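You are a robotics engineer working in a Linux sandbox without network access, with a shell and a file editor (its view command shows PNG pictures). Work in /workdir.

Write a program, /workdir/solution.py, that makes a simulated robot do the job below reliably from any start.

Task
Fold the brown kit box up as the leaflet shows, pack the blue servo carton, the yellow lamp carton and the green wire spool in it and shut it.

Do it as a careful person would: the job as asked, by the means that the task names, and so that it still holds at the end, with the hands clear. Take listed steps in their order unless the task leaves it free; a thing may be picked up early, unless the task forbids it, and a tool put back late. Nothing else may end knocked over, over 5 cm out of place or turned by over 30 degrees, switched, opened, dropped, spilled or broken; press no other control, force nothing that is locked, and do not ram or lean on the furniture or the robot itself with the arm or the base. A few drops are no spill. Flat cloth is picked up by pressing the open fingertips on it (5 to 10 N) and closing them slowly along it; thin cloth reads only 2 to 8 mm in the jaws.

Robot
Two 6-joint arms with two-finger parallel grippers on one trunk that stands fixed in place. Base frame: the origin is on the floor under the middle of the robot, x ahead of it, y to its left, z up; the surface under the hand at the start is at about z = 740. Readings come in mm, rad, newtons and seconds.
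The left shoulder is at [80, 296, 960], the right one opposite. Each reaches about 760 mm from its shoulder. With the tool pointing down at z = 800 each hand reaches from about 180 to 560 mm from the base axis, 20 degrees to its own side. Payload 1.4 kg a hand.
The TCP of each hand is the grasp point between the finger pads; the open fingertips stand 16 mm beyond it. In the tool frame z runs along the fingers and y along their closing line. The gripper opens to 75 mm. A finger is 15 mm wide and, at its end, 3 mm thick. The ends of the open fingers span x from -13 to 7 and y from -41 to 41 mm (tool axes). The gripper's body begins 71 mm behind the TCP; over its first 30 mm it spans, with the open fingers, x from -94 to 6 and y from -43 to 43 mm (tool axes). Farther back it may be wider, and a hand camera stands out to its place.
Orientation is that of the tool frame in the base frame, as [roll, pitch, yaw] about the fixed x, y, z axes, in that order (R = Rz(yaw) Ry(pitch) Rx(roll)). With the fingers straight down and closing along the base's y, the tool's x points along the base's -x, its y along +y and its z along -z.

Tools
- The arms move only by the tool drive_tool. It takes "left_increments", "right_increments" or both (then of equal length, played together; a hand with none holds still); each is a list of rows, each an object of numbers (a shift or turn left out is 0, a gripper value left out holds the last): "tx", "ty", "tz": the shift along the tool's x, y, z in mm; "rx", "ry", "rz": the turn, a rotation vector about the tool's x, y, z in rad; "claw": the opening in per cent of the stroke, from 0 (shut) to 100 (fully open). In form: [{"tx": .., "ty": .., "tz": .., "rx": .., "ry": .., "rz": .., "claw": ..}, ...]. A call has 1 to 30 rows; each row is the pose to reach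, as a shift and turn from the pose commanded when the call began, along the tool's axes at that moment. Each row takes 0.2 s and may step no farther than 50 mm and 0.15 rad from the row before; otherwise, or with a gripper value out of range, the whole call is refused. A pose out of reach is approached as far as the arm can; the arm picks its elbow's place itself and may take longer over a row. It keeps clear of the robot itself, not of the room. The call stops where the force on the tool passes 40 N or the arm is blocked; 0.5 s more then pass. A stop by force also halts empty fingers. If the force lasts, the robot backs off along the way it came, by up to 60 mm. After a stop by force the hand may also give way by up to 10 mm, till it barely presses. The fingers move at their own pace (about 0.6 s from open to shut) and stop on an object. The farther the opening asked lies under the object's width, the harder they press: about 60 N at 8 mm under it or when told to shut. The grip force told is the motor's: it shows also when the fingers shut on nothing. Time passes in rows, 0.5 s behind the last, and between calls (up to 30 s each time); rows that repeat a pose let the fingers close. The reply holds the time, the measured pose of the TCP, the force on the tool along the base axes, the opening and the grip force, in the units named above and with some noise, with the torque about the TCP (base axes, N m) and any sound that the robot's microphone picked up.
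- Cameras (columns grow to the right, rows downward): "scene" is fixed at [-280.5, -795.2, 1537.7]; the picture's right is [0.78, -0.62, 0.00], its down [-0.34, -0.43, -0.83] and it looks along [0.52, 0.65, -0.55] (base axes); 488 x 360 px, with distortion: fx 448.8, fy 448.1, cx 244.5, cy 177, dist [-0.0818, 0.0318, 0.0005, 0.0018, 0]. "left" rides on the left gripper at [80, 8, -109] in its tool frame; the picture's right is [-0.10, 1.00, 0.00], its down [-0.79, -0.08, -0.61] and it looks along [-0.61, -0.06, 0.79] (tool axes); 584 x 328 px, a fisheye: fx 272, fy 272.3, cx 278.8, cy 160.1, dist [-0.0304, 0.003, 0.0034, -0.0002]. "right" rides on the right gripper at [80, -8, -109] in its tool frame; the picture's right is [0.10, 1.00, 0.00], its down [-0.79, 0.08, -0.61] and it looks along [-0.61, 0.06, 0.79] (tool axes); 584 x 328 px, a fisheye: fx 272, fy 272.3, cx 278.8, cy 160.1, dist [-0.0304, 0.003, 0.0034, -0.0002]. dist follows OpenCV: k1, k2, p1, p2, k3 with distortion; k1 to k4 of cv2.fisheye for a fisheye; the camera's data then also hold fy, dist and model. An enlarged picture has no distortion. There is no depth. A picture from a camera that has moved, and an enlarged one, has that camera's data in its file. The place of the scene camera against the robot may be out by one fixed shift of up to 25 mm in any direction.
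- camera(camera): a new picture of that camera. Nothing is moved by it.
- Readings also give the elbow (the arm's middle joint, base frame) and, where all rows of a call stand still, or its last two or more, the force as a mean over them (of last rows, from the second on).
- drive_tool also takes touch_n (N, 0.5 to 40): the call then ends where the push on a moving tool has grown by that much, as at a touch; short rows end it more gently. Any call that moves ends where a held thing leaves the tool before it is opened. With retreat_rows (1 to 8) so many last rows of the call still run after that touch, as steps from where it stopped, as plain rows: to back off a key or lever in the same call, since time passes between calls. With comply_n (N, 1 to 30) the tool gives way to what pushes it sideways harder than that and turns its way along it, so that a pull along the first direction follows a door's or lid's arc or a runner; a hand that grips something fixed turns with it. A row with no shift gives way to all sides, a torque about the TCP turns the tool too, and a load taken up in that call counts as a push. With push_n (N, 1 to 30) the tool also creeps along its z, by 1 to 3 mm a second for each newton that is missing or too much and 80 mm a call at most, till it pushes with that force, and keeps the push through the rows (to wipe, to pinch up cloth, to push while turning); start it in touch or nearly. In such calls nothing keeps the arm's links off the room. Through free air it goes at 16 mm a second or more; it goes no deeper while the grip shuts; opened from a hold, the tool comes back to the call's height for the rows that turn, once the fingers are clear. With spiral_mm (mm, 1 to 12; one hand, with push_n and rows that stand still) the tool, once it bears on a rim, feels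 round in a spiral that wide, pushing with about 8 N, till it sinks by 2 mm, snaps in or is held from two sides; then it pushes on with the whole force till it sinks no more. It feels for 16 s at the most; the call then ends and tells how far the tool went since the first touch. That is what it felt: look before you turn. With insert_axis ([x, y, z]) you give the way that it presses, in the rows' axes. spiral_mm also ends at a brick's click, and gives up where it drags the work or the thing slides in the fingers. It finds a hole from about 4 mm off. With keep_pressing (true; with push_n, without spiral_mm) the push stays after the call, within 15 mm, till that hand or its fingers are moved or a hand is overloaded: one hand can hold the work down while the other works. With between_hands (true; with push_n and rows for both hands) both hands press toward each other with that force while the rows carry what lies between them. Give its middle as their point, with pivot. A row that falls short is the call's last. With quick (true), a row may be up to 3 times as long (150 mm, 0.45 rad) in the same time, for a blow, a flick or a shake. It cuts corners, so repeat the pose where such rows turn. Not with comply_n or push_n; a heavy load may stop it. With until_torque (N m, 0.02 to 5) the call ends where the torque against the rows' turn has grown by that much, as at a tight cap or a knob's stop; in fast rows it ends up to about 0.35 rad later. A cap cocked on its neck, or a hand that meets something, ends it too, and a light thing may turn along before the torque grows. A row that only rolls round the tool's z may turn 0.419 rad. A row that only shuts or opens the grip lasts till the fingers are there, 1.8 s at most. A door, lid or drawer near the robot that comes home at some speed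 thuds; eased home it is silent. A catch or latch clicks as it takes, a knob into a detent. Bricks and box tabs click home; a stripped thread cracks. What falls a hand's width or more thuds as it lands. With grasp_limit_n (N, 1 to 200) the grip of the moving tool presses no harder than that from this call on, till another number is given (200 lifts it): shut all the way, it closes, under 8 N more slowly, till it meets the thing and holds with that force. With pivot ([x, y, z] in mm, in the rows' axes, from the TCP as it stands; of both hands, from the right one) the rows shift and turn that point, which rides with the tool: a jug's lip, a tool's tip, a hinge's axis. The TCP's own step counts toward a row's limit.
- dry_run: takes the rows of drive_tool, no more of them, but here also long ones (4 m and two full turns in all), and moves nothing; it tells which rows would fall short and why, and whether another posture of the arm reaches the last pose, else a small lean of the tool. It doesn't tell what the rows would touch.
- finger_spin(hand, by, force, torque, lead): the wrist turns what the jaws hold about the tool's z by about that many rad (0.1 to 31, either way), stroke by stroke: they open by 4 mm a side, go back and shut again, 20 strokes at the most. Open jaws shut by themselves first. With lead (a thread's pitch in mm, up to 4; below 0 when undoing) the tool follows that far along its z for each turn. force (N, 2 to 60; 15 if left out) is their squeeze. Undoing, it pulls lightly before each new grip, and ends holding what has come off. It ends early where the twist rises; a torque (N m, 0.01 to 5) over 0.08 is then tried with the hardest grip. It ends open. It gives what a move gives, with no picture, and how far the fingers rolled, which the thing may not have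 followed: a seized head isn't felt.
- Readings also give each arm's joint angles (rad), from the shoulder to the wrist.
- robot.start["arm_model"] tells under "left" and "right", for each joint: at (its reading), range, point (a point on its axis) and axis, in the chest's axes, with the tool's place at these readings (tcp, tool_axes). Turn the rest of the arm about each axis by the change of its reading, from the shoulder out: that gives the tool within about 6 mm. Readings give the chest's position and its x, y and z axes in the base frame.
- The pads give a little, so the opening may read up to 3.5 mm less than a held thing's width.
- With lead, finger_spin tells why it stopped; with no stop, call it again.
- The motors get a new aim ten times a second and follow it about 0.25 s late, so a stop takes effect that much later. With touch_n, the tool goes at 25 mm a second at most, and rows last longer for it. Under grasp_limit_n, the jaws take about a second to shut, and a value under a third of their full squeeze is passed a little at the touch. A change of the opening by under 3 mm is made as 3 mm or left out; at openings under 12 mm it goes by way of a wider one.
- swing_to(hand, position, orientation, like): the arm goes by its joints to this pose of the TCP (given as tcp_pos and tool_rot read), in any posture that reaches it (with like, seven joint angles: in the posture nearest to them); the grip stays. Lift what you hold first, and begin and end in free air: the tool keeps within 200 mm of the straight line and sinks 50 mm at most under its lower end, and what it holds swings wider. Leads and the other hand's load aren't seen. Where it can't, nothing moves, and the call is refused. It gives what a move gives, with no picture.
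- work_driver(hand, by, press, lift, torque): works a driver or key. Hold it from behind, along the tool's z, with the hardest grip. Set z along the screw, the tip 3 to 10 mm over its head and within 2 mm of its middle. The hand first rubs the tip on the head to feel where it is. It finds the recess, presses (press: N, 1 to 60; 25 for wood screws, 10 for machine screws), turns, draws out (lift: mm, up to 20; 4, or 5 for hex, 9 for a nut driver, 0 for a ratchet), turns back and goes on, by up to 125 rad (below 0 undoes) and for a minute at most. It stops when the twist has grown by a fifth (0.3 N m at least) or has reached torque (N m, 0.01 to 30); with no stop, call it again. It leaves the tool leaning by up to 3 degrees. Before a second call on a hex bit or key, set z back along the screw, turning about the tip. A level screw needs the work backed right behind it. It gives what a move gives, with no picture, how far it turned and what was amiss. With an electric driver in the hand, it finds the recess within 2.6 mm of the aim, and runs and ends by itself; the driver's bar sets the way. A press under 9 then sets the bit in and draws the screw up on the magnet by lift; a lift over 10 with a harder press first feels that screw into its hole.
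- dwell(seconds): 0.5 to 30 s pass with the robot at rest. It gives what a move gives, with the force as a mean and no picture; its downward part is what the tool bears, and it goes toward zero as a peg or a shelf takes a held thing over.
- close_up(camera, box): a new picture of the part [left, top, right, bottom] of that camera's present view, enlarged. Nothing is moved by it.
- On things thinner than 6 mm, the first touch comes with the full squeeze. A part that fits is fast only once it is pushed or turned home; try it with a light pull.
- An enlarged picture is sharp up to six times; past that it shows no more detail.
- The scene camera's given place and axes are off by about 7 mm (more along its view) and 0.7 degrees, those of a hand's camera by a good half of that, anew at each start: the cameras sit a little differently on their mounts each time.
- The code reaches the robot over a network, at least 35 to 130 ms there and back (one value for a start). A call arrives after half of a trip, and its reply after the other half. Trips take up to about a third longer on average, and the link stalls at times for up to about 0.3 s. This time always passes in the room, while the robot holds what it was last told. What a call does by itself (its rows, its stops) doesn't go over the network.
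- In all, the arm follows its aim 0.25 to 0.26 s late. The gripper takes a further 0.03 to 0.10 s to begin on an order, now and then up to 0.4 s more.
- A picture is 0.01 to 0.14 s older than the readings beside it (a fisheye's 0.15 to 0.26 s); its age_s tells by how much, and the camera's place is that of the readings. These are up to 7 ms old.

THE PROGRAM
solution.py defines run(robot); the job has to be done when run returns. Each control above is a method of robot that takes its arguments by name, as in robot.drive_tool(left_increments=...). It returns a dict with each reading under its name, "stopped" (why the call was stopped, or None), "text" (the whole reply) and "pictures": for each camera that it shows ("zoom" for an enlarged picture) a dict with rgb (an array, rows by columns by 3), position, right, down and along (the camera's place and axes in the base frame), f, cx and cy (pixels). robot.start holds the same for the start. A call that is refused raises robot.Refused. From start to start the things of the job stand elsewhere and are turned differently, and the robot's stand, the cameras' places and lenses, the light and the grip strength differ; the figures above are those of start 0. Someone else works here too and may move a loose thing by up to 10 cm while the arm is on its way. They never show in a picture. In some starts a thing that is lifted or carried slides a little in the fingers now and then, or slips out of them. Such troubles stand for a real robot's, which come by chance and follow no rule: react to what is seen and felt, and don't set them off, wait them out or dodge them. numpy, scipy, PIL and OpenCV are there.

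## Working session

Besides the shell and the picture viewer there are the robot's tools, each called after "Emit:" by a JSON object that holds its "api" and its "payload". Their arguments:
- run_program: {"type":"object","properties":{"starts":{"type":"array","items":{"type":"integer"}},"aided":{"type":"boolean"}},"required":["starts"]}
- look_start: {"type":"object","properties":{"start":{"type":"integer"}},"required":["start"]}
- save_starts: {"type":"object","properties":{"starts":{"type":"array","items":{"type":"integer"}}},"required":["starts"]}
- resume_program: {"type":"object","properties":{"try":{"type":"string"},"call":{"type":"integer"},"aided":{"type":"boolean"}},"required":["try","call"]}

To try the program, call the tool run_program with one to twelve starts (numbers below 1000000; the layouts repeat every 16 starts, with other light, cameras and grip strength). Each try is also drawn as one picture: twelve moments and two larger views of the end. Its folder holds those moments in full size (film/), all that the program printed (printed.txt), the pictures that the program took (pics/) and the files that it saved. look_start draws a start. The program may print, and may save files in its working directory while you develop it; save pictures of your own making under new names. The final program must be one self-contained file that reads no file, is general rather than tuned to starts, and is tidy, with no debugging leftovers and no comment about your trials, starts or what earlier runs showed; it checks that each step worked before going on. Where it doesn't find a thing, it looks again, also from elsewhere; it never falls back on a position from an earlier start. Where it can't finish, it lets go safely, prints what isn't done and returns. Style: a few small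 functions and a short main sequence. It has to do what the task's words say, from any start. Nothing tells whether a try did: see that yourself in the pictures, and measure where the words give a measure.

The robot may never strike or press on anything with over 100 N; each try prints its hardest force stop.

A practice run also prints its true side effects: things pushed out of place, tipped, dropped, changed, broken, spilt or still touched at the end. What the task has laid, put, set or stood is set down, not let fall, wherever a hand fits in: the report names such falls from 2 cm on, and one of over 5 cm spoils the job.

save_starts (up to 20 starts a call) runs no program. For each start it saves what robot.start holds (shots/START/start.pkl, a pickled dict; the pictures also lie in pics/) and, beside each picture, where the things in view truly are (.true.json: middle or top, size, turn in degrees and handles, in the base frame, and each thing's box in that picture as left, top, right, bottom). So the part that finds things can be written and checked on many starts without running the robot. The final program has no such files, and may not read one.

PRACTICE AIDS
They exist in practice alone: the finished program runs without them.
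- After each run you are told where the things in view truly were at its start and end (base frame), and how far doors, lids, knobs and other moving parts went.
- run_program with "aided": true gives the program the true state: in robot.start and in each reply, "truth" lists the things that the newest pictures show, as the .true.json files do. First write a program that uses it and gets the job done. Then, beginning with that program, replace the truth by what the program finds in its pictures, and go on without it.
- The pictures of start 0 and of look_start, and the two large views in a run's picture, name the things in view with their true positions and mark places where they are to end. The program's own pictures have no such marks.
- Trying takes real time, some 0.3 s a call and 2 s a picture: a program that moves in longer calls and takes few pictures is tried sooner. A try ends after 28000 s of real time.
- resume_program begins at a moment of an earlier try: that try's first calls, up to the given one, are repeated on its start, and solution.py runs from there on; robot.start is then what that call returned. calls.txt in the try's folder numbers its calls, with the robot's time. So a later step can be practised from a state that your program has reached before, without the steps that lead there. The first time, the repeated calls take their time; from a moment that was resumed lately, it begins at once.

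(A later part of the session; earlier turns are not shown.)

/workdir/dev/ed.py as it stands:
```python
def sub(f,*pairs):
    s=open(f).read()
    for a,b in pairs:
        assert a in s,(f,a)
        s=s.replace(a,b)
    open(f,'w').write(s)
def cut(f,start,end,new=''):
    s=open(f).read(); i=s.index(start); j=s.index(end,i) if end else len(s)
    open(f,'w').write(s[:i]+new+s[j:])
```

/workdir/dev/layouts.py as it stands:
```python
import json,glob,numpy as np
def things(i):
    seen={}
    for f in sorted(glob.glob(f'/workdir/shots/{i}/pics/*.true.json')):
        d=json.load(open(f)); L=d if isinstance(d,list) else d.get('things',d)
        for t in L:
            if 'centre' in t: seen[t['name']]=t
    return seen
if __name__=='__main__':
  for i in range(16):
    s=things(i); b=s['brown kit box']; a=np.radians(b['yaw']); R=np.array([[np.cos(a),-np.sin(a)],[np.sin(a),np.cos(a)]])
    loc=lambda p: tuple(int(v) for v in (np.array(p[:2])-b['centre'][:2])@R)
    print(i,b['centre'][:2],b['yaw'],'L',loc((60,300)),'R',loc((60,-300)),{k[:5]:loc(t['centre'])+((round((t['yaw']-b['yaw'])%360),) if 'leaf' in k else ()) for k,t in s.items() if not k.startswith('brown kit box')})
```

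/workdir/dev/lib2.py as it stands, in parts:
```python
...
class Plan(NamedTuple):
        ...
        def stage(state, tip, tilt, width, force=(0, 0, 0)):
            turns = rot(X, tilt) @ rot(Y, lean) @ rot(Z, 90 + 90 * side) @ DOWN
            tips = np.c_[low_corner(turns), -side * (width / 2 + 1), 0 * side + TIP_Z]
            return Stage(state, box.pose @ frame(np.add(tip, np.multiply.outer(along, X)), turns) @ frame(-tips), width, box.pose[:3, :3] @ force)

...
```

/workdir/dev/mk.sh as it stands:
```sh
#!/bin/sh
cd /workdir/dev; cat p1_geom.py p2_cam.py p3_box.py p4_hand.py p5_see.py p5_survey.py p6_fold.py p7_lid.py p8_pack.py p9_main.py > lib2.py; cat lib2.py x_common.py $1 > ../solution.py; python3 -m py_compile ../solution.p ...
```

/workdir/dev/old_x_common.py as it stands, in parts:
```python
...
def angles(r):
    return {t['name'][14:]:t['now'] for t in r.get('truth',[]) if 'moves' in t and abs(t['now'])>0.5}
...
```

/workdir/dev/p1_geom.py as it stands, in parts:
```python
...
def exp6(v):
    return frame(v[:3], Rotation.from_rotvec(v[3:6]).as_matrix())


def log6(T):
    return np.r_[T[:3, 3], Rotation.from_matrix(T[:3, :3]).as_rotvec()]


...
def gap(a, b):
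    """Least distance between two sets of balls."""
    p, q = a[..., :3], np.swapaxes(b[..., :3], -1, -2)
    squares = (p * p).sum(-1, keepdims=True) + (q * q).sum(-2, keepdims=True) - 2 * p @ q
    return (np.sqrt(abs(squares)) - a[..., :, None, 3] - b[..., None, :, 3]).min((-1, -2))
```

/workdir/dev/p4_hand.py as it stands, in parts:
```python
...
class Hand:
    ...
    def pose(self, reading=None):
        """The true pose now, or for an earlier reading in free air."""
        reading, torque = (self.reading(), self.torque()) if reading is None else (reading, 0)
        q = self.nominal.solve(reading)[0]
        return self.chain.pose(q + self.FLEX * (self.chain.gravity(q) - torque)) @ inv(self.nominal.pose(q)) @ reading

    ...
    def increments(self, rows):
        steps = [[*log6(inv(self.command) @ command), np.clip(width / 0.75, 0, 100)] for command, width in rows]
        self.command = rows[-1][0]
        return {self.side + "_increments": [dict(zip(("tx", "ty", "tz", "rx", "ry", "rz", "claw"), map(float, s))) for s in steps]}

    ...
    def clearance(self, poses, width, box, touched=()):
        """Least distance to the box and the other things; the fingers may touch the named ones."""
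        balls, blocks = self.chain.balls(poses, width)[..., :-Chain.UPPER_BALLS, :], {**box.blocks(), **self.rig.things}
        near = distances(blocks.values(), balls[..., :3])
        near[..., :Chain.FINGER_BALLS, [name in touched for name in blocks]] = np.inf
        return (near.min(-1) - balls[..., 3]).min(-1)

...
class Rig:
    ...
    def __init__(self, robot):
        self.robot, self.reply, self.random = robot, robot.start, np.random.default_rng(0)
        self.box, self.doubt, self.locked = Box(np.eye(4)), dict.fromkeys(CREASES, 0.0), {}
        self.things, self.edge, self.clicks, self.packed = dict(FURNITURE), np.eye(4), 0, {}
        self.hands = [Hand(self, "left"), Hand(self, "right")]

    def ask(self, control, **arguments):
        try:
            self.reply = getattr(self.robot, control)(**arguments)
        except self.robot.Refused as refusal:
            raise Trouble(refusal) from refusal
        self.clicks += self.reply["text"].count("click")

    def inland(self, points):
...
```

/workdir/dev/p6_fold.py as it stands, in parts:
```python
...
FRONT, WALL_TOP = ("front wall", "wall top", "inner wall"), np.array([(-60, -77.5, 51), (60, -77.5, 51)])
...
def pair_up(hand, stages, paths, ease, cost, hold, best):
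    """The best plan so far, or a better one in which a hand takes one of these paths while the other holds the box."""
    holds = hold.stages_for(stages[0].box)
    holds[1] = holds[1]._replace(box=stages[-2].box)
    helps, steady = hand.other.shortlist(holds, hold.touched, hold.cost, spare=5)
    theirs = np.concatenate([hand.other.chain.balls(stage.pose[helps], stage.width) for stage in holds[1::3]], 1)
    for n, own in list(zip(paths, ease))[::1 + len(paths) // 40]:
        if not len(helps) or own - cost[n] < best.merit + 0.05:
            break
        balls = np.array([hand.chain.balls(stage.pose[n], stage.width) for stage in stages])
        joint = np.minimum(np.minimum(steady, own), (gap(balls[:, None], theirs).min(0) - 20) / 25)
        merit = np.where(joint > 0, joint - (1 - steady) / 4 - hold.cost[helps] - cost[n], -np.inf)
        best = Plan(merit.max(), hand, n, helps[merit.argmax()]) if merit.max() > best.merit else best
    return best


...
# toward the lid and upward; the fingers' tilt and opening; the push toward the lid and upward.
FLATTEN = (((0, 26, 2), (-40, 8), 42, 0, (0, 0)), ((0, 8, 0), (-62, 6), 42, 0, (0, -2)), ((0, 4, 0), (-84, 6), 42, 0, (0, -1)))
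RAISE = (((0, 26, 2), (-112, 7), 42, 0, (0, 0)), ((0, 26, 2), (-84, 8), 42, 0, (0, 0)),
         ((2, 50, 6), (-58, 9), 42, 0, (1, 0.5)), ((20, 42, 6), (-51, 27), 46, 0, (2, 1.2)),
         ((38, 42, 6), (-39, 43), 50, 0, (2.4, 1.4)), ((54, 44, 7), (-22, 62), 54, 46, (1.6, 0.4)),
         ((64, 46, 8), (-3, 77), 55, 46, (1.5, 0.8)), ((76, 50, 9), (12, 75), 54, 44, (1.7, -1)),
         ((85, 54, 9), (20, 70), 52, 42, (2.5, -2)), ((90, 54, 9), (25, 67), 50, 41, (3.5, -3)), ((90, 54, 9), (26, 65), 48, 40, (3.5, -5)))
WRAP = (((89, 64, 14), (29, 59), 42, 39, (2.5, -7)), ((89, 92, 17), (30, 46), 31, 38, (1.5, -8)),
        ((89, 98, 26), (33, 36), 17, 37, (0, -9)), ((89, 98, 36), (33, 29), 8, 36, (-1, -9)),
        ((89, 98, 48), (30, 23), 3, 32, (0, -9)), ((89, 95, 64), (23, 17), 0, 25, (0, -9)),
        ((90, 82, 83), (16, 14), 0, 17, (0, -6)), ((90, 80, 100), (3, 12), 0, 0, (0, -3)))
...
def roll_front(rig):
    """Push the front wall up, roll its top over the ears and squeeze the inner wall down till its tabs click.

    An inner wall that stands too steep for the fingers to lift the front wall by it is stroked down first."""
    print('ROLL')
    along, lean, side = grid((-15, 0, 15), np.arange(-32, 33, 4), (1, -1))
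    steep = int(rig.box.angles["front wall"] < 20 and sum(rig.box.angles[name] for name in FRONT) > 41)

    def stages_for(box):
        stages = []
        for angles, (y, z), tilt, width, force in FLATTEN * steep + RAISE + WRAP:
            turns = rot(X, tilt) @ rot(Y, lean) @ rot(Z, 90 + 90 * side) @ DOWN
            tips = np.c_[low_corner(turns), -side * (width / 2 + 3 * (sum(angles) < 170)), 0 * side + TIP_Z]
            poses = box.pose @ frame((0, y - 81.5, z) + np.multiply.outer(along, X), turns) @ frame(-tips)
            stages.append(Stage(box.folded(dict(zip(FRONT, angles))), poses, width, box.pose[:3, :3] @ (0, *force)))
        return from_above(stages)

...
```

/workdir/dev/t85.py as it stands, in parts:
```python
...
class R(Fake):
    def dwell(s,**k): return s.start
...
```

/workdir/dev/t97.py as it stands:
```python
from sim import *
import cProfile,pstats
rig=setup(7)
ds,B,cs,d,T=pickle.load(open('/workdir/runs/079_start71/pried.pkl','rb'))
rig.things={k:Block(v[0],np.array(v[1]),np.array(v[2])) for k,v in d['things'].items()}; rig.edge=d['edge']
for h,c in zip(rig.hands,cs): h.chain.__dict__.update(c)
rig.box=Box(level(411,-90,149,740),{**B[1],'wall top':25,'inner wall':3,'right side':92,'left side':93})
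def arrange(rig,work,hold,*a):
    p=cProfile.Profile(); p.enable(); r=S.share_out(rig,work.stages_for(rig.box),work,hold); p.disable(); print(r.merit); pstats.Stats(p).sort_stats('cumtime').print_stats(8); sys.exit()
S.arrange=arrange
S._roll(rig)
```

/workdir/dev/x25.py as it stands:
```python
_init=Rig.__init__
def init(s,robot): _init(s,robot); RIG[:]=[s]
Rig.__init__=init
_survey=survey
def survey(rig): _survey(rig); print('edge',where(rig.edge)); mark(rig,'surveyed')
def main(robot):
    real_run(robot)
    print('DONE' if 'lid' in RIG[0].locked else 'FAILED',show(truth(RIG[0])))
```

```bash
cd /workdir/dev; cat p7_lid.py; grep -n -A32 "FORCED wt" ../runs/079_start76/dev.txt | cut -c1-170
```

```text
# ---------------------------------------------------------------- the lid

SHUT, STUCK, AJAR = (dict(zip(BACK, angles)) for angles in ((90, 90, 90), (87, 80, 88), (50, 45, 55)))
# Creases of the back wall and the lid; how far along the lid and under it the fingertips are; their push.
LIFT = ((5, 3, 172, 2, 0.3), (10, 14, 160, 4, 0.5), (12, 30, 135, 4, 0.7), (12, 43, 90, 4, 0.7), (12, 52, 45, 4, 0.7),
        (14, 52, 8, 4, 1), (32, 40, 6, 4, 3), (52, 34, 6, 4, 4), (72, 32, 6, 4, 4.5), (91, 32, 6, 4, 6))


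def raise_lid(rig):
    """Slip the shut fingers under the flap and push the lid and the back wall up. A flap too steep for that is stroked down first."""
    print('RAISE LID')
    along, tilt, lean, side = grid((-30, 0, 30), (46, 52, 58), np.arange(-40, 41, 5), (1, -1))
    turns = rot(X, -tilt) @ rot(Y, lean) @ rot(Z, 90 + 90 * side) @ DOWN
    tips, steep = np.c_[low_corner(turns), 0 * side, 0 * side + TIP_Z], int(rig.box.angles["lid flap"] > 48)

    def stages_for(box):
        stages, sag = [], [min(box.angles[name], 0) for name in BACK[:2]]
        low = [(150, -9), (165, -6), (185, -6)] * steep + [(212, -10), (184, -7.5)]
        for wall, lid, spot, under, force in (*((*sag, *tip, 0) for tip in low), *LIFT):
            bent = box.folded({"back wall": wall, "lid": lid})
            tip = apply(inv(box.pose) @ bent.frame("lid"), (spot, 0, -under))
            poses = box.pose @ frame(tip + np.multiply.outer(along, X), turns) @ frame(-tips)
            stages.append(Stage(bent, poses, 0, force * bent.frame("lid", lid * (spot > 20))[:3, 2]))
        return from_above(stages)

    work = Work(stages_for, ["table", *BACK], abs(lean) / 80 + abs(along) / 150 + abs(tilt - 55) / 40)
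    hand, stages, _ = take_places(rig, work, holding(rig, (-50, -55), (50, 0)), "back wall")
    bend(hand, stages, 3)
    rig.ask("dwell", seconds=6)
    trace(hand, 'held')
    leave(hand, frame(rig.box.pose[:3, :3] @ (0, 130, 10)) @ hand.goal)
    review(hand, {"back wall": 40, "lid": 23, **dict([("lid flap", 28)] * steep), **{name: 88 for name in EARS if "back" in name}})


def lowering():
    """The work of the hand behind the lid: one finger pushes it over near its hinge, the other comes to rest on the back wall."""
    along, lean, side = grid((-30, 0, 30), np.arange(-30, 31, 5), (1, -1))

    def stages_for(box):
        wall, lid, stages = max(box.angles["back wall"], 38), max(box.angles["lid"], 23), []
        for angles, off, tilt, width, force in (((wall, lid), 45, 58, 10, 0), ((wall, lid), 12, 58, 10, 0), ((wall / 2 + 45, lid * 0.75 + 13), 0, 55, 20, 1.5),
                                                ((90, lid / 2 + 26), 0, 50, 36, 3.5), ((90, lid / 4 + 41), 0, 47, 38, 4.5),
                                                ((90, 52), 0, 45, 38, 5), ((90, 62), 0, 45, 38, 5.5)):
            bent = box.folded({"back wall": angles[0], "lid": max(angles[1], lid)})
            turns = rot(X, -tilt) @ rot(Y, lean) @ rot(Z, 90 + 90 * side) @ DOWN
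            tips = np.c_[low_corner(turns), side * (width / 2 + 1.5), 0 * side + TIP_Z]
            tip = apply(inv(box.pose) @ bent.frame("lid"), (30, 0, -CARD / 2)) + off * Y
            poses = box.pose @ frame(tip + np.multiply.outer(along, X), turns) @ frame(-tips)
            stages.append(Stage(bent, poses, width, force * bent.frame("lid")[:3, 2]))
        return stages

    return Work(stages_for, BACK, abs(lean) / 60 + abs(along) / 150)


def tucking():
    """The work of the hand in front: it holds the front wall down, straddles the flap's crease, leads the flap in and presses the lid."""
    along, lean, side = grid((-30, 0, 30), np.arange(-35, 36, 5), (1, -1))

    def stages_for(box):
        flap = box.angles["lid flap"]

        def stage(state, tip, tilt, width, force=(0, 0, 0)):
            turns = rot(X, tilt) @ rot(Y, lean) @ rot(Z, 90 + 90 * side) @ DOWN
            tips = np.c_[low_corner(turns), -side * (width / 2 + 1), 0 * side + TIP_Z]
            return Stage(state, box.pose @ frame(np.add(tip, np.multiply.outer(along, X)), turns) @ frame(-tips), width, box.pose[:3, :3] @ force)

        def straddle(lid, angle, loose=0, tilt=None, down=1):
            bent = box.folded(dict(zip(BACK, (90, max(lid, min(box.angles["lid"], 77)), angle))))
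            panels = [inv(box.pose) @ bent.frame(name) for name in BACK[1:]]
            top, front = apply(panels[0], (131, 0, -CARD / 2)), apply(panels[1], (27, 0, -CARD / 2))
            _, y, z = top - front
            force = -0.11 * (angle - flap) * panels[0][:3, 0] * (tilt is None) - down * Z
            return stage(bent, top, np.degrees(np.arctan2(z, y)) if tilt is None else tilt, np.hypot(y, z) + loose, force)

        closing, tucked, shut = (box.folded(dict(zip(BACK, angles))) for angles in ((90, 50), (90, 80, 95), (90, 90, 90)))
        return [stage(box, (0, -78, 121), 30, 0), stage(closing, (0, -78, 53), 30, 0, HOLD), stage(closing, (0, -110, 75), 30, 0),
                stage(closing, (0, -100, 170), 15, 10), stage(closing, (0, -10, 175), 5, 46), straddle(52, flap, 4, 5, 0), straddle(62, flap, 2, 5),
                straddle(65, flap + 14), straddle(66, flap / 2 + 64), straddle(68, 116), straddle(73, 116), straddle(80, 112),
                stage(tucked, (0, -70, 112), 30, 36), stage(tucked, (0, -50, 95), 10, 0), stage(tucked, (0, -50, 70), 10, 0, -Z),
                stage(shut, (0, -50, 51), 10, 0, -1.5 * Z)]

    return Work(stages_for, [*FRONT, "lid", "lid flap"], abs(lean) / 70 + abs(along) / 150)


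def shut_lid(rig):
    """Push the lid over till its wings are inside, tuck the flap in and press the lid home; False if the wings caught on the sides."""
    print('SHUT')
    hand, stages, tuck = take_places(rig, lowering(), tucking(), "lid")
    helper, behind = hand.other, rig.box.pose[:3, :3] @ (0, -2, -5)
    bend(hand, stages, 3)
    helper.drive(helper.plan(helper.goal) + [row for stage in tuck[:2] for row in helper.plan(stage.pose, stage.width)])
    rig.box, rig.doubt["lid"] = rig.box.folded({"back wall": 89, "lid": 50}), UNSEEN
    observe(helper)
    entered, home = rig.box.angles["lid"] > 45, False
    if entered:
        helper.move(tuck[2].pose, width=tuck[2].width)
        if bend(helper, tuck[3:-4], 4, behind, 1, 16) and bend(helper, tuck[-4:], 6, behind, 1, 12):
            rig.ask("dwell", seconds=4)
            home = apply(helper.pose(), TIP)[2] < TABLE_Z + 54.5
        trace(helper, f'pressed {home}')
    hand.move(hand.pose(), hand.pose() @ frame(-60 * Z))
    helper.move(frame(10 * Z) @ helper.goal @ frame(-60 * Z), tuck[1].pose, width=helper.width + 10)
    state = tell_apart(helper, SHUT if home else STUCK, AJAR)
    if state is SHUT:
        rig.locked = rig.locked | SHUT
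    else:
        review(helper, state)
    return entered
306:FORCED wt51 iw3 l-3 rs91 rfe91 rbe98 ls92 lfe92 lbe93
307-ROLL
308-  plan (374,-158,157) -0.88 left way [[420.0, -85.0, 173.0]]
309-SLIDE [46. 73. 16.] right side right 0.95
310-    see87 r t1080 116/13 (374,-159,157)  | true (378,-161,158)  
311-     . pinched right side [ 10.7 -18.5  -1.9] [-0.01, 0.04, -1.0] w2  l0
312-     . carried w2  bw-0 l0
313-    see88 r t1094 117/24 (416,-88,172)  | true (421,-91,173)  
314-  plan (416,-88,172) -0.3 left way None
315-    see89 r t1100 189/7 (418,-89,172)  | true (421,-91,173)  
316-  hold right [ 7.  31.9  3.1] [-0.29, -0.18, -0.94]
317-    see90 l t1108 103/35 (418,-90,172)  | true (421,-91,173)  | amiss l
318-  work left [[0.99, 0.09, -0.1], [-0.14, 0.66, -0.74], [-18.71, -134.89, 28.39]]
319-     . [0. 0. 0.] [0. 0. 0.] lag[-1.   1.  -1.6] [0. 0. 0.]   wt46
320-     . [0. 0. 0.] [-0.2  0.4 -0.4] lag[-1.1 -1.7 -1.2] [-0.6 -1.   0.6]   wt36 iw-0
321-     . [ 0.  0. -2.] [-0.3  0.3 -0.5] lag[ -0.8 -12.8  -3.3] [-0.   0.3 -0. ]   wt31 iw-0
322-     . [ 0.  0. -2.] [-0.  -1.7  0.1] lag[ 0.6 -9.3 -3.4] [-1.2  0.3  0.3]   wt31 iw-0
323-     . [ 0.  0. -1.] [ 0.3 -3.   0.4] lag[ -0.6 -14.9 -12.8] [ 0.1  0.9 -0.3]   wt29 iw0
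324-     . [0. 0. 0.] [ 0.1 -4.  -0.4] lag[  2.2 -17.9 -22.7] [-0.8  0.2  0.3]   wt25 iw-2
325-    see91 l t1124 222/34 (421,-88,173) fw0 wt31 iw6 rs90 rfe91 ls93 lfe91 | true (421,-90,173) wt39 iw-0 
326-  apart [133.4 110.4 134.2 126.2 201.6 126.4]
327-    see92 l t1130 168/11 (419,-89,173)  | true (421,-90,173) wt39 iw-0 
328-MARK pried 1131.7 (419,-89,173) wt30 iw8 bw3 l-3 rs91 rfe91 rbe96 ls92 lfe90 lbe94
329-ROLL
330-  plan (419,-89,173) -inf None way [[328.0, -237.0, 185.0]]
331-SLIDE [ -91. -148.   12.] left side right 0.95
332-    see93 r t1172 139/31 (420,-88,173) rbe93 | true (421,-90,173) wt39 iw-0 | amiss iw
333-     . pinched left side [  9.9 -53.6   1.1] [-0.01, 0.0, -1.0] w2  wt39 iw-0 l-0
334-     . carried w2  wt39 iw-0 l-0
335-    see94 r t1184 140/6 (327,-233,185) iw10 rbe97 ls89 | true (331,-234,185) wt39 iw-0 
336-  plan (327,-233,185) -0.25 left way None
337-    see95 r t1189 149/6 (329,-232,185)  | true (331,-234,185) wt39 iw-0 
338-  hold right [-8.5 50.2  2.3] [0.0, -0.17, -0.99]
```

```bash
cd /workdir/dev; sed -n '339,420p' ../runs/079_start76/dev.txt | grep -v "see" | cut -c1-150 | head -50; for n in 68 77 72 64 79 65 69 70 73 78; do grep -h "MARK pried" ../runs/079_start$n/dev.txt | cut -d' ' -f5-7 | tr '\n' ' '; grep -A7 "^ROLL" ../runs/079_start$n/dev.txt | grep "see" | tail -1 | sed 's/.*true//' ; done; grep -n "import" p1_geom.py; grep -n -A3 "def log6\|def exp6" p1_geom.py
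```

```text
  work left [[-1.0, -0.05, 0.05], [-0.07, 0.67, -0.74], [-6.86, -206.78, 27.27]]
     . [0. 0. 0.] [0. 0. 0.] lag[-2.1 -0.1  0.6] [0.  0.1 0. ]   wt39 iw-0
     . [0. 0. 0.] [-0.2  0.1 -0.1] lag[-0.9 -0.9  0.1] [-0.1  0.1 -0. ]   wt39 iw-0
     . [0. 0. 0.] [-0.2 -0.2  0.1] lag[ 0.7 -0.9 -0.8] [ 0.1  0.2 -0. ]   wt39 iw-0
     . [0.  1.  0.5] [-0.1 -0.4  0.3] lag[ 1.9 -3.2 -5.9] [ 0.  -0.8 -0.1]   wt59 iw3
     . [0.  1.  0.5] [-0.4  0.3 -0.9] lag[ 2.1 -4.2 -5. ] [-0.3 -1.3 -0.1]   wt58 iw3
     . [0.  2.  1.2] [-0.4  0.2 -1.1] lag[0.8 1.8 1.9] [-0.1 -1.1  0.1]   fw8 wt58 iw3
     . [0.  2.4 1.4] [-0.2  0.1 -0.8] lag[ 2.3  0.8 -1. ] [ 0.  -1.2  0. ]   fw8 wt89
     . [0.  1.6 0.4] [-0.1  0.5 -1.1] lag[-0.1  1.6  1.9] [ 0.1 -1.2  0. ] w46  wt72 iw4
     . [0.  1.5 0.8] [-0.2  0.7 -1.1] lag[ 0.3 12.3 13.3] [ 0.1 -1.1  0. ] w46  fw4 wt94 iw5
     . [0.  1.5 0.8] [-0.7  2.9 -1.8] lag[2.4 4.4 5.1] [-0.5 -1.4 -0.1] w46  fw9 wt103
     . [ 0.   1.7 -1. ] [-0.4  3.  -1.5] lag[ 1.7 13.  14.1] [-0.2 -1.2 -0.1] w43  fw6 wt128
     . [ 0.   2.5 -2. ] [-0.5  3.7 -1.4] lag[-1.4  1.2  5.6] [-0.4 -1.4 -0.1] w43  fw4 wt141
     . [ 0.   3.5 -3. ] [ 0.   2.3 -0.2] lag[ -8.1 -10.8  -6. ] [-0.2 -1.4 -0.1] w40  wt113 iw4
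     . [ 0.   3.5 -3. ] [0.  0.3 0.7] lag[ -6.9 -10.4  -5.7] [-0.  -1.2 -0.2] w40  wt113 iw5
     . [ 0.   3.5 -5. ] [ 0.2 -1.9  1.8] lag[-6.6 -8.2 -5.1] [ 0.3 -0.5  0.1] w40  wt111 iw5
     . [ 0.   3.5 -5. ] [-0.1 -2.9  2.1] lag[-4.8 -7.2 -5. ] [ 0.5 -0.6  0. ] w40  wt112 iw5
     . [ 0.   2.5 -7. ] [-0.3 -3.4  2.1] lag[-2.6 -5.4 -4.6] [ 0.1  0.7 -0.1] w40  wt111 iw5
     . [ 0.   1.5 -8. ] [0. 0. 0.] lag[ -6.  -10.2  -0.3] [ 0.4 -2.1 -0.1] w40  wt119
     . [ 0.   1.5 -8. ] [ 0.1 -1.7  1.4] lag[-3.6 -9.4 -3.4] [ 0.2  0.2 -0.1] w40  wt115
     . [ 0.  0. -9.] [ 0.1 -2.8  2. ] lag[-3.   4.2  2.1] [0.4 0.6 0. ] w36  wt113
     . [-0. -1. -9.] [-0.2 -2.5  1.8] lag[-2.5 11.2  3.6] [ 0.3  0.6 -0.1] w36  wt110 iw6
     . [-0. -1. -9.] [-0.4 -1.7  1.5] lag[-2.1  9.9  3.3] [ 0.1  0.5 -0. ] w36  wt110 iw6
     . [ 0.  0. -9.] [-0.6 -1.   1.3] lag[-3.3  3.8  7.6] [0.  0.1 0.1] w33  wt116
     . [ 0.  0. -9.] [-0.6 -1.1  2.2] lag[-1.4  2.6  6.7] [0.  0.  0.1] w33  wt116
     . [ 0.  0. -9.] [-0.5 -1.2  3. ] lag[-4.8 10.5 12.3] [ 0.1  0.4 -0.1] w25  wt72 iw2
     . [ 0.  0. -9.] [-0.5 -0.9  4.2] lag[-5.1 10.7 12. ] [ 0.  -0.1 -0.1] w25  wt72 iw2
     . [ 0.  0. -6.] [-0.6 -0.6  5.3] lag[1.4 7.3 6.9] [ 0.1  0.2 -0.1] w17  wt72 iw2
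     . [ 0.  0. -6.] [-0.3 -0.3  6. ] lag[3.1 4.3 3. ] [ 0.2 -0.9  0. ] w17  wt72 iw2
     . squeezed   wt72 iw2
     . eased 13   wt72 iw2
     . eased 13   wt72 iw2
     . eased 17   wt72 iw2
     . eased 10   wt72 iw2
     . eased 7   wt72 iw2
  apart [135.4 122.6 131.8 130.2 200.2 161.4]
  apart [273.2 237.6 247.8 233.6 378.8 396. ]
  apart [285.2 239.8 237.2 209.  488.4 505. ]
  apart [351.6 300.  289.2 250.2 628.  663.4]
MARK pried 1290.0 (331,-227,185) wt79 iw-6 bw3 l-5 rs95 rfe91 rbe100 ls95 lfe92 lbe93
ROLL
  plan (331,-227,185) -0.33 left way None
  hold right [31.2 49.7  2.6] [0.17, -0.29, -0.94]
  work left [[-1.0, 0.0, -0.0], [0.0, 0.67, -0.74], [14.0, -134.44, 27.88]]
     . [0. 0. 0.] [0. 0. 0.] lag[ 1.3 -2.3 -5.4] [-0.1  0.   0. ]   wt50 iw-1 bw0 l-0
     . [0. 0. 0.] [-0.4  1.1 -1.4] lag[ 1.4 -2.1 -5.1] [-0.2 -0.3  0.1]   wt50 iw-1 bw0 l-0
     . [0. 0. 0.] [-0.8  2.1 -2.8] lag[1.  0.7 1.3] [-0.8 -1.4  0.3]   wt34 iw-2 bw0 l-0
     . [ 0.  0. -2.] [-0.5  1.7 -2.3] lag[ -0.9 -12.5  -7.4] [-0.7 -1.8  0.2]   wt31 iw-1 bw0 l-0
     . [ 0.  0. -2.] [-0.1 -0.6 -0.7] lag[ -0.8 -10.3  -8.4] [-0.2 -0.7 -0.1]   wt31 iw-1 bw0 l-0
     . [ 0.  0. -1.] [-0.2 -1.5 -0.6] lag[ 1.  -2.1 -2. ] [-0.2 -0.7  0. ]   wt3 bw0 l-0
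wt22 rs92 rfe92  (372,-40,156)  
wt25 rs92 rfe92  (393,-31,160)  
wt25 iw3 rs90  (401,-137,176)  | amiss l
wt25 rs92 rfe93  (402,-47,180)  | amiss lf rbe
wt25 rs93 rfe84  (399,-40,180)  
wt25 rs93 rfe92  (398,-45,179)  
wt19 rs91 rfe87  (394,7,354)  
fw3 wt32 bw3  (375,20,177) rs82 lbe89 | amiss l
wt24 rs90 rfe90  (390,-55,178)  | amiss l
wt21 rs90 rfe94 wt24 rs91 rfe92  (402,-28,177)  
7:import re
8:from contextlib import suppress
9:from copy import copy
10:from functools import cached_property
11:from itertools import cycle
12:from typing import Callable, NamedTuple
14:import cv2
15:import numpy as np
16:from numpy.linalg import inv, norm
17:from scipy.ndimage import map_coordinates, minimum_filter1d
18:from scipy.sparse.csgraph import dijkstra
19:from scipy.spatial import KDTree
20:from scipy.spatial.transform import Rotation
50:def exp6(v):
51-    return frame(v[:3], Rotation.from_rotvec(v[3:6]).as_matrix())
52-
53-
54:def log6(T):
55-    return np.r_[T[:3, 3], Rotation.from_matrix(T[:3, :3]).as_rotvec()]
56-
57-
```

```bash
cd /workdir/dev; export OMP_NUM_THREADS=1; for f in p1_geom p4_hand p6_fold; do cp $f.py old_${f}_079.py; done; cat > e200.py <<'E'
from ed import *
sub('p1_geom.py',("import re\n","import re\nimport time\n"),
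('''    p, q = a[..., :3], np.swapaxes(b[..., :3], -1, -2)
    squares = (p * p).sum(-1, keepdims=True) + (q * q).sum(-2, keepdims=True) - 2 * p @ q
    return (np.sqrt(abs(squares)) - a[..., :, None, 3] - b[..., None, :, 3]).min((-1, -2))
''','''    a, b = np.float32(a), np.float32(b)
    p, q = a[..., :3], b[..., :3]
    rows = np.concatenate([-2 * p, (p * p).sum(-1, keepdims=True), np.ones_like(p[..., :1])], -1)
    columns = np.concatenate([q, np.ones_like(q[..., :1]), (q * q).sum(-1, keepdims=True)], -1)
    spans = np.sqrt(abs(rows @ np.swapaxes(columns, -1, -2)))
    return ((spans - a[..., 3:]).min(-2) - b[..., 3]).min(-1).astype(float)
'''))
sub('p6_fold.py',
('''        balls = np.array([hand.chain.balls(stage.pose[n], stage.width) for stage in stages])
        joint = np.minimum(np.minimum(steady, own), (gap(balls[:, None], theirs).min(0) - 20) / 25)
''','''        apart = np.min([gap(hand.chain.balls(stage.pose[n], stage.width), theirs) for stage in stages], 0)
        joint = np.minimum(np.minimum(steady, own), (apart - 20) / 25)
'''),
('''FLATTEN = (((0, 26, 2), (-40, 8), 42, 0, (0, 0)), ((0, 8, 0), (-62, 6), 42, 0, (0, -2)), ((0, 4, 0), (-84, 6), 42, 0, (0, -1)))
RAISE = (((0, 26, 2), (-112, 7), 42, 0, (0, 0)), ((0, 26, 2), (-84, 8), 42, 0, (0, 0)),
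         ((2, 50, 6), (-58, 9), 42, 0, (1, 0.5)), ((20, 42, 6), (-51, 27), 46, 0, (2, 1.2)),
         ((38, 42, 6), (-39, 43), 50, 0, (2.4, 1.4)), ((54, 44, 7), (-22, 62), 54, 46, (1.6, 0.4)),
''','''SLIP = (((0, 26, 2), (-112, 7), 42, 0, (0, 0)), ((0, 26, 2), (-84, 8), 42, 0, (0, 0)))
BY_TOP = (((2, 50, 6), (-58, 9), 42, 0, (1, 0.5)), ((20, 42, 6), (-51, 27), 46, 0, (2, 1.2)), ((38, 42, 6), (-39, 43), 50, 0, (2.4, 1.4)))
BY_WALL = (((0, 50, 4), (-60, 4), 42, 0, (0, -1)), ((10, 50, 4), (-46, 5), 44, 0, (2, -0.5)), ((30, 50, 4), (-36, 17), 48, 0, (2.4, 1)),
           ((54, 50, 4), (-25, 30), 50, 0, (3, 1.2)), ((86, 50, 4), (-4, 37), 50, 0, (4.5, 0)), ((46, 50, 4), (-44, 38), 50, 0, (0, 0)))
RAISE = (((54, 44, 7), (-22, 62), 54, 46, (1.6, 0.4)),
'''),
('''    An inner wall that stands too steep for the fingers to lift the front wall by it is stroked down first."""''',
 '''    The fingers lift the front wall by its top; where that stands too steep, they go under the wall itself."""'''),
('''    steep = int(rig.box.angles["front wall"] < 20 and sum(rig.box.angles[name] for name in FRONT) > 41)
''','''    steep = rig.box.angles["front wall"] < 25 and sum(rig.box.angles[name] for name in FRONT[1:]) > 34
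'''),
("in FLATTEN * steep + RAISE + WRAP:","in SLIP + (BY_WALL if steep else BY_TOP) + RAISE + WRAP:"),
('''RAISE = (((54, 44, 7), (-22, 62), 54, 46, (1.6, 0.4)),
         ((64, 46, 8), (-3, 77), 55, 46, (1.5, 0.8)), ((76, 50, 9), (12, 75), 54, 44, (1.7, -1)),
''','''RAISE = (((54, 44, 7), (-22, 62), 54, 46, (1.6, 0.4)), ((64, 46, 8), (-3, 77), 55, 46, (1.5, 0.8)), ((76, 50, 9), (12, 75), 54, 44, (1.7, -1)),
'''))
sub('p4_hand.py',
('''        steps = [[*log6(inv(self.command) @ command), np.clip(width / 0.75, 0, 100)] for command, width in rows]
        self.command = rows[-1][0]
''','''        """The rows as the robot takes them; one that would step too far is cut short."""
        start, steps = self.command, []
        for command, width in rows:
            step = log6(inv(self.command) @ command)
            excess = max(norm(step[:3]) / 49, norm(step[3:]) / 0.145)
            self.command = self.command @ exp6(step / excess) if excess > 1 else command
            steps.append([*log6(inv(start) @ self.command), np.clip(width / 0.75, 0, 100)])
'''),
('''        balls, blocks = self.chain.balls(poses, width)''','''        self.rig.keep_alive()
        balls, blocks = self.chain.balls(poses, width)'''),
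('''        self.robot, self.reply, self.random = robot, robot.start, np.random.default_rng(0)
''','''        self.robot, self.reply, self.asked, self.random = robot, robot.start, time.monotonic(), np.random.default_rng(0)
'''),
('''        self.clicks += self.reply["text"].count("click")
''','''        self.clicks, self.asked = self.clicks + self.reply["text"].count("click"), time.monotonic()

    def keep_alive(self):
        """During long planning the robot gets a call now and then, so that the link to it stays up."""
        if time.monotonic() > self.asked + 25:
            self.robot.dwell(seconds=0.5)
            self.asked = time.monotonic()
'''))
E
python3 e200.py && ./mk.sh x25.py && timeout 100 python3 t97.py | cut -c1-150 | head -16; grep -n "gap(" p*.py | cut -c1-200; grep -n "RAISE\b\|\bSLIP\b" p*.py | cut -c1-120
```

```text
p1_geom.py:199:def gap(a, b):
p4_hand.py:203:            free = np.minimum(self.clearance(T, width, self.rig.box), gap(self.chain.balls(T, width), avoid) - 20)
p5_see.py:307:    poses = poses[np.minimum(hand.clearance(poses, hand.width, hand.rig.box), gap(hand.chain.balls(poses, hand.width), hand.other.balls()) - 25) > margin]
p6_fold.py:55:        apart = np.min([gap(hand.chain.balls(stage.pose[n], stage.width), theirs) for stage in stages], 0)
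p6_fold.py:187:    if gap(hand.balls(), helper.balls(np.array([stage.pose for stage in hold.path(rig.box, plan.hold)[:2]]))).min() < 40:
p6_fold.py:475:SLIP = (((0, 26, 2), (-112, 7), 42, 0, (0, 0)), ((0, 26, 2), (-84, 8), 42, 0, (0, 0)))
p6_fold.py:479:RAISE = (((54, 44, 7), (-22, 62), 54, 46, (1.6, 0.4)), ((64, 46, 8), (-3, 77), 55, 46, (1.5, 0.8)), ((76,
p6_fold.py:511:        for angles, (y, z), tilt, width, force in SLIP + (BY_WALL if steep else BY_TOP) + RAISE + WRAP:
p7_lid.py:13:    print('RAISE LID')
Traceback (most recent call last):
  File "/workdir/dev/t97.py", line 11, in <module>
    S._roll(rig)
    ^^^^^^^
AttributeError: module 'sol' has no attribute '_roll'
```

```bash
cd /workdir/dev; cat p8_pack.py; cat top.py | head -40
```

```text
# ---------------------------------------------------------------- the items

SLOTS = {"blue servo carton": (-42, 40, 0), "yellow lamp carton": (38, 38, 0), "green wire spool": (0, -26, 0)}
LIFTS, HOVER = np.array([28, 60, 110, 175]), frame(-80 * Z)


class Transfer(NamedTuple):
    """How a hand takes an item somewhere: along which of its axes the jaws close, the grasp in its frame,
    the item's and the tool's poses along the table, and the lift."""
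    merit: float = -np.inf
    hand: Hand = None
    axis: int = 1
    grasp: np.ndarray = None
    way: np.ndarray = None
    tools: np.ndarray = None
    lift: float = 0


def size_of(rig, name):
    return rig.things[name].high - rig.things[name].low


def leeway(rig, name, poses):
    """How far an item at these poses keeps from the box's walls and from where its wings and its flap come down."""
    x, y, _ = np.moveaxis(apply(inv(rig.box.pose) @ poses, outline(name, size_of(rig, name))), -1, 0)
    return np.minimum(83 - abs(x), np.minimum(y + 64, 77 - y)).min(-1)


def headroom(rig, poses, lift):
    """How far an item that is lifted from these poses keeps from the lid and the leaflet."""
    tall = [rig.things["leaflet"], *(rig.box.blocks()[name] for name in (*BACK[1:], *WINGS))]
    return distances(tall, poses[..., :3, 3] + np.multiply.outer(lift + 10, Z)).min(-1) - 48


def look_for(hand, name):
    """Find an item from where the hand is, or else from elsewhere; True if the hand could stay. Well inside the box it counts as packed."""
    rig, views = hand.rig, [hand.view()]
    log_view(hand, views[0], None)
    rig.things[name] = seek(rig, name, lambda views: find_item(rig, name, views[-1:]), views)
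    if rig.locked and leeway(rig, name, rig.things[name].pose) > 0:
        rig.packed[name] = inv(rig.box.pose) @ rig.things[name].pose
    return len(views) == 1


def look_between_jaws(hand, name):
    """An item as it shows between the jaws; as it was last seen if they hide too much of it."""
    view = hand.view()
    log_view(hand, view, None)
    return find_item(hand.rig, name, [view], 14) or hand.rig.things[name]


def offset_of(name, seen, planned):
    """The shift and the turn from one place of an item to another."""
    return apply(seen.pose, seen.high * Z) - apply(planned.pose, planned.high * Z), ((yaw_of(seen.pose) - yaw_of(planned.pose) + 90) % 180 - 90) * ("carton" in name)


def grasps(rig, name, axis):
    """Tool poses in an item's frame as the open jaws come to it and once they have squared it up, the turn that it makes, and the cost."""
    carton, (width, length, height) = "carton" in name, size_of(rig, name)[[axis, 1 - axis, 2]]
    shares = rig.random.normal(0, np.linspace(0.2, 1.2, 9000), (4, 9000)).clip(-1, 1)
    skew, tilt, lean, along = shares * np.array([35 * axis, 47, 6 + 8 * axis, length / 2 - 14] if carton else [0, 46, 6, 0])[:, None]
    skew = skew if carton else rig.random.uniform(-180, 180, len(skew))
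    middle = level(0, 0, 90 - 90 * axis) @ frame(np.c_[along, 0 * along, height / 2 - 1 + abs(tilt) / 15 + abs(lean) / 3])
    square = frame(rotation=rot(Y, tilt) @ rot(Z, rig.random.choice((0, 180), len(tilt))) @ DOWN) @ frame((1, 0, -10))
    cost = abs(tilt) / 60 + abs(lean) / 25 + carton * (skew / 20) ** 2 + abs(along) / 30 + 12 / (77 - width)
    return middle @ frame(rotation=rot(Z, skew) @ rot(X, lean)) @ square, middle @ square, skew, cost


def best_transfer(hand, name, axis, spots, judge):
    """The best way for a hand to take an item to one of the spots; the judge gives their cost."""
    rig, start, size = hand.rig, hand.rig.things[name].pose, size_of(hand.rig, name)
    taken, held, skew, cost = grasps(rig, name, axis)
    picks = [Stage(rig.box, start @ taken @ back, min(size[axis] + 28, 75)) for back in (HOVER, np.eye(4))]
    found, ease = hand.shortlist(picks, [name, "table", "base"], cost)
    if not len(found):
        return Transfer()
    k = rig.random.integers(len(found), size=len(spots))
    n, turn, lift = found[k], rig.random.uniform(-150, 150, len(spots)), rig.random.choice(LIFTS[1:], len(spots))
    first = np.c_[np.tile(start[:2, 3], (len(n), 1)), yaw_of(start) + skew[n]]
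    way = level(*np.moveaxis(np.linspace(first, np.c_[spots, first[:, 2] + turn], 7), -1, 0), start[2, 3])
    others = [block for other, block in rig.things.items() if other in ITEMS and other != name]
    crowded = (15 - distances(others, apply(way[-1], outline(name, size))).min((-1, -2))).clip(0)
    cost = judge(way[-1]) + cost[n] + 1 - ease[k] + abs(turn) / 500 + (lift - LIFTS[1]) / 80 + crowded / 10
    keep = (cost < np.inf) & (crowded < 9) & (headroom(rig, way[1:], lift).min(0) > 0)
    n, way, lift, cost = n[keep], way[:, keep], lift[keep], cost[keep]
    tools = np.array([start @ taken[n], *way[1:] @ held[n]])
    stages = [Stage(rig.box, poses, size[axis]) for poses in frame(np.outer(lift, Z)) @ tools]
    stages += [Stage(rig.box, tools[-1] @ back, min(size[axis] + 14, 75)) for back in (np.eye(4), HOVER)]
    found, ease = hand.shortlist(stages, [name, "table", "base"], cost)
    return next((Transfer(own - cost[k], hand, axis, taken[n[k]], way[:, k], tools[:, k], lift[k]) for k, own in zip(found, ease)), Transfer())


def pick(hand, name, grasp, width):
    """Grip an item, after a look from above and one with the jaws round it; False if it no longer lies as planned."""
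    rig, planned, wide = hand.rig, hand.rig.things[name], min(width + 28, 75)
    hand.other.park()
    hand.travel(planned.pose @ grasp @ HOVER, 75)
    stayed = look_for(hand, name)
    shift, turn = offset_of(name, rig.things[name], planned)
    if not stayed or norm(shift) > 15 or abs(turn) > 12 or name in rig.packed:
        return False
    pose = frame(shift) @ planned.pose @ level(0, 0, turn) @ grasp
    if hand.drive(hand.plan(frame(30 * Z) @ pose, wide) + hand.plan(pose, step=8)):
        shift, turn = offset_of(name, look_between_jaws(hand, name), rig.things[name])
        print('  close', shift, round(turn), (hand.pose() - pose)[:3, 3])
        if norm(shift) < 12 and abs(turn) < 15 and (hand.pose() - pose)[2, 3] < 7:
            hand.drive(linger(hand.plan(pose, 0), 7), 20)
            trace(hand, 'grasped')
            if -7 < hand.opening() - width < 10:
                return True
    hand.drive(linger(hand.plan(hand.goal, wide), 2) + hand.plan(frame(30 * Z) @ pose) + hand.plan(pose @ HOVER))
    look_for(hand, name)
    return False


def lower(hand, tool):
    """Lower a held item bit by bit; False if it comes down on something too early."""
    for height in (30, 10):
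        if hand.goal[2, 3] > tool[2, 3] + height and not (hand.move(frame(height * Z) @ tool, grip=20) and (hand.pose() - hand.goal)[2, 3] < 8):
            return False
    return True


def set_down(hand, name, place, tool):
    """Set a held item on its place, let it go and look where it lies."""
    rig = hand.rig
    hand.drive(linger(hand.plan(tool, step=5), 1), 20)
    trace(hand, f'set {(hand.pose() - tool)[:3, 3]}')
    rig.things[name] = rig.things[name]._replace(pose=place)
    hand.drive(linger(hand.plan(tool, min(hand.opening() + 13, 75)), 2) + hand.plan(tool @ HOVER) + hand.plan(hand.goal, 75))
    if leeway(rig, name, place) > 0:
        confirm(hand)
    look_for(hand, name)


def lowest_way(plan, name):
    """The tool's poses along a transfer, each lifted no higher than it has to be."""
    rig, lifts = plan.hand.rig, np.full(len(plan.way), plan.lift)
    blocks = [block for other, block in {**rig.things, **rig.box.blocks()}.items() if other not in (name, "table", "base")]
    for lift in LIFTS[LIFTS < plan.lift][::-1]:
        room = (plan.hand.clearance(frame(lift * Z) @ plan.tools, size_of(rig, name)[plan.axis], rig.box, [name, "table"]) - 15, headroom(rig, plan.way, lift),
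                distances(blocks, apply(frame(lift * Z) @ plan.way, outline(name, size_of(rig, name)))).min((1, 2)) - 25)
        lifts[minimum_filter1d(np.min(room, 0), 3) > 0] = lift
    return frame(np.outer(lifts, Z)) @ plan.tools


def transfer(rig, name, spots, judge, least=-np.inf):
    """Pick an item up, carry it as low as can be and set it down at one of the spots; False if no plan has the least merit.

    If the way or the spot turns out not to be free, the item is taken back."""
    plans = [best_transfer(hand, name, axis, spots, judge) for hand in rig.hands for axis in ((0, 1) if "carton" in name else (1,))]
    _, hand, axis, grasp, way, tools, _ = plan = max(plans, key=lambda plan: plan.merit)
    print('TRANSFER', name, round(plan.merit, 2), hand and (hand.side, axis, int(plan.lift), grasp[:3, [2, 3]].T.round(2).tolist(), where(way[-1])))
    if plan.merit > least and pick(hand, name, grasp, size_of(rig, name)[axis]):
        slip = (look_between_jaws(hand, name).pose - hand.pose() @ inv(grasp))[:3, 3] @ way[0, :3, 1 - axis]
        print('  slip', round(slip, 1))
        tools[:, :3, 3] -= np.clip(slip, -20, 20) * way[:, :3, 1 - axis]
        tools[0] = hand.goal
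        path = lowest_way(plan, name)
        if hand.move(*path, grip=20) and (leeway(rig, name, way[-1]) < 0 or unmoved(hand)) and lower(hand, tools[-1]):
            set_down(hand, name, way[-1], tools[-1])
        elif hand.opening() > size_of(rig, name)[axis] - 7:
            hand.move(*path[norm(path - hand.goal, axis=(1, 2)).argmin()::-1], frame(10 * Z) @ tools[0], grip=20)
            set_down(hand, name, way[0], tools[0])
            raise Trouble(f"the {name} could not be carried to its place")
        else:
            hand.let_go()
            look_for(hand, name)
    return plan.merit > least


def set_on_table(rig, name, cost_of):
    """Set an item down on a free spot of the table; False if no hand can."""
    def judge(poses):
        points = poses[:, :3, 3]
        blocks = [block for other, block in {**rig.things, **rig.box.blocks()}.items() if other not in (name, "table")]
        free = np.minimum(distances(blocks, points + 10 * Z).min(-1), rig.inland(points) + 15)
        return np.where(free > 65, cost_of(points[:, :2]) + (100 - free).clip(0) / 100, np.inf)

    return transfer(rig, name, rig.random.uniform((220, -450), (650, 450), (9000, 2)), judge)


def clear_from(rig, points, but=None):
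    """Put the loose items that lie near these points farther away, rather to the left, where the box will open; False if none is moved."""
    def cost_of(spots):
        return np.maximum(150 - KDTree(points[:, :2]).query(spots)[0], 0) / 25

    costs = {name: cost_of(rig.things[name].pose[:2, 3]) for name in ITEMS if name not in (but, *rig.packed)}
    return any([set_on_table(rig, name, lambda spots: np.where(cost_of(spots) < costs[name] - 1, cost_of(spots) - spots[:, 1].clip(max=0) / 150, np.inf))
                for name in sorted(costs, key=costs.get, reverse=True) if costs[name] > 2])


def turn_toward(rig, point):
    """Slide the box such that it opens to the side on which a point lies; False if it cannot be got there."""
    station = STATIONS["lid"] if point[1] > rig.box.pose[1, 3] else mirrored(STATIONS["lid"])
    places = station + rig.random.normal(0, (45, 70, 20), (80, 3)) * np.linspace(0, 2, 80)[:, None]
    return any(all(slide(rig, place) for place in legs(rig, way)) for way in ways_to(rig, places[passable(rig, places)])[:1])


def pack(rig, name, fetch):
    """Put an item into its corner of the box. One that lies badly for that is first fetched to the hand in front of the box,
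    if wanted; failing that, room is made round it, or the box is turned."""
    def judge(poses):
        room, later = leeway(rig, name, poses), [slot for other, slot in slots.items() if other not in (name, *rig.packed)]
        spare = distances([Block(pose, *rig.things[name][1:]) for pose in poses], np.array([*later, 1e4 * X]))
        return np.where(room > 6, (12 - room).clip(0) / 15 + (46 - spare).clip(0).sum(0) / 8, np.inf)

    slots = {item: apply(rig.box.pose, slot) for item, slot in SLOTS.items()}
    packer = min((hand.chain.base for hand in rig.hands), key=lambda base: base @ rig.box.pose[:2, 1])
    inside, place = slots[name][:2] + rig.random.normal(0, 17, (9000, 2)), rig.things[name].pose[:3, 3]
    if not (transfer(rig, name, inside, judge, -4 if norm(place[:2] - packer) > 520 else -np.inf)
            or fetch and set_on_table(rig, name, lambda spots: abs(norm(spots - packer, axis=1) - 380) / 100)
            or transfer(rig, name, inside, judge) or clear_from(rig, place[None], name) or turn_toward(rig, place)):
        raise Trouble(f"the {name} is out of reach")
from fake import *
import layouts,cv2
globals().update({k:v for k,v in S.__dict__.items() if not k.startswith('__') and k!='print'})
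LEAF=pickle.load(open('leaflets.pkl','rb'))
K=.36
def px(p): p=np.asarray(p); return np.stack([(560-p[...,1])*K,(900-p[...,0])*K],-1).round().astype(int)
def canvas(tag):
    im=np.full((int(800*K),int(1120*K),3),255,'u1')
    for v in range(100,900,100): cv2.line(im,tuple(px((v,600)).tolist()),tuple(px((v,-600)).tolist()),(230,230,230))
    for v in range(-500,600,100): cv2.line(im,tuple(px((0,v)).tolist()),tuple(px((900,v)).tolist()),(230,230,230) if v else (180,180,180))
    cv2.rectangle(im,tuple(px((162,445)).tolist()),tuple(px((0,-445)).tolist()),(90,90,90),-1); cv2.rectangle(im,(0,0),(im.shape[1]-1,im.shape[0]-1),(0,0,0))
    cv2.putText(im,str(tag),(5,20),0,.6,(0,0,0),1); return im
def dbox(im,b,c=(30,90,160)):
    for n in PANELS: cv2.polylines(im,[px(apply(b.frame(n),OUTLINES[n]))],True,c)
def dblock(im,b,c):
    P=apply(b.pose,np.c_[(*grid(*zip(b.low,b.high)),)]); cv2.polylines(im,[cv2.convexHull(px(P))],True,c,2)
COL={'b':(255,0,0),'y':(0,200,230),'g':(0,160,0),'l':(120,120,120)}
def world(i):
    s=layouts.things(i); b=s['brown kit box']; rig=Rig(Fake(i)); rig.box=Box(level(*b['centre'][:2],b['yaw'],740))
    for n in ITEMS:
        if n in s: rig.things[n]=Block(level(*s[n]['centre'][:2],s[n]['yaw'],741.5),-np.array(ITEMS[n])*(.5,.5,0),np.array(ITEMS[n])*(.5,.5,1))
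    rig.things['leaflet']=Block(LEAF[i]@LEAFLET_LEAN,(-213,0,-100),(213,300,3)); return rig
def drig(rig,tag):
    im=canvas(tag); dbox(im,rig.box)
    for n,b in rig.things.items():
        if n not in FURNITURE: dblock(im,b,COL[n[0]])
    return im
if __name__=='__main__':
    ims=[drig(world(i),i) for i in range(16)]
    cv2.imwrite('/workdir/v/a.png',np.vstack([np.hstack(ims[k:k+4]) for k in range(0,16,4)]))
```

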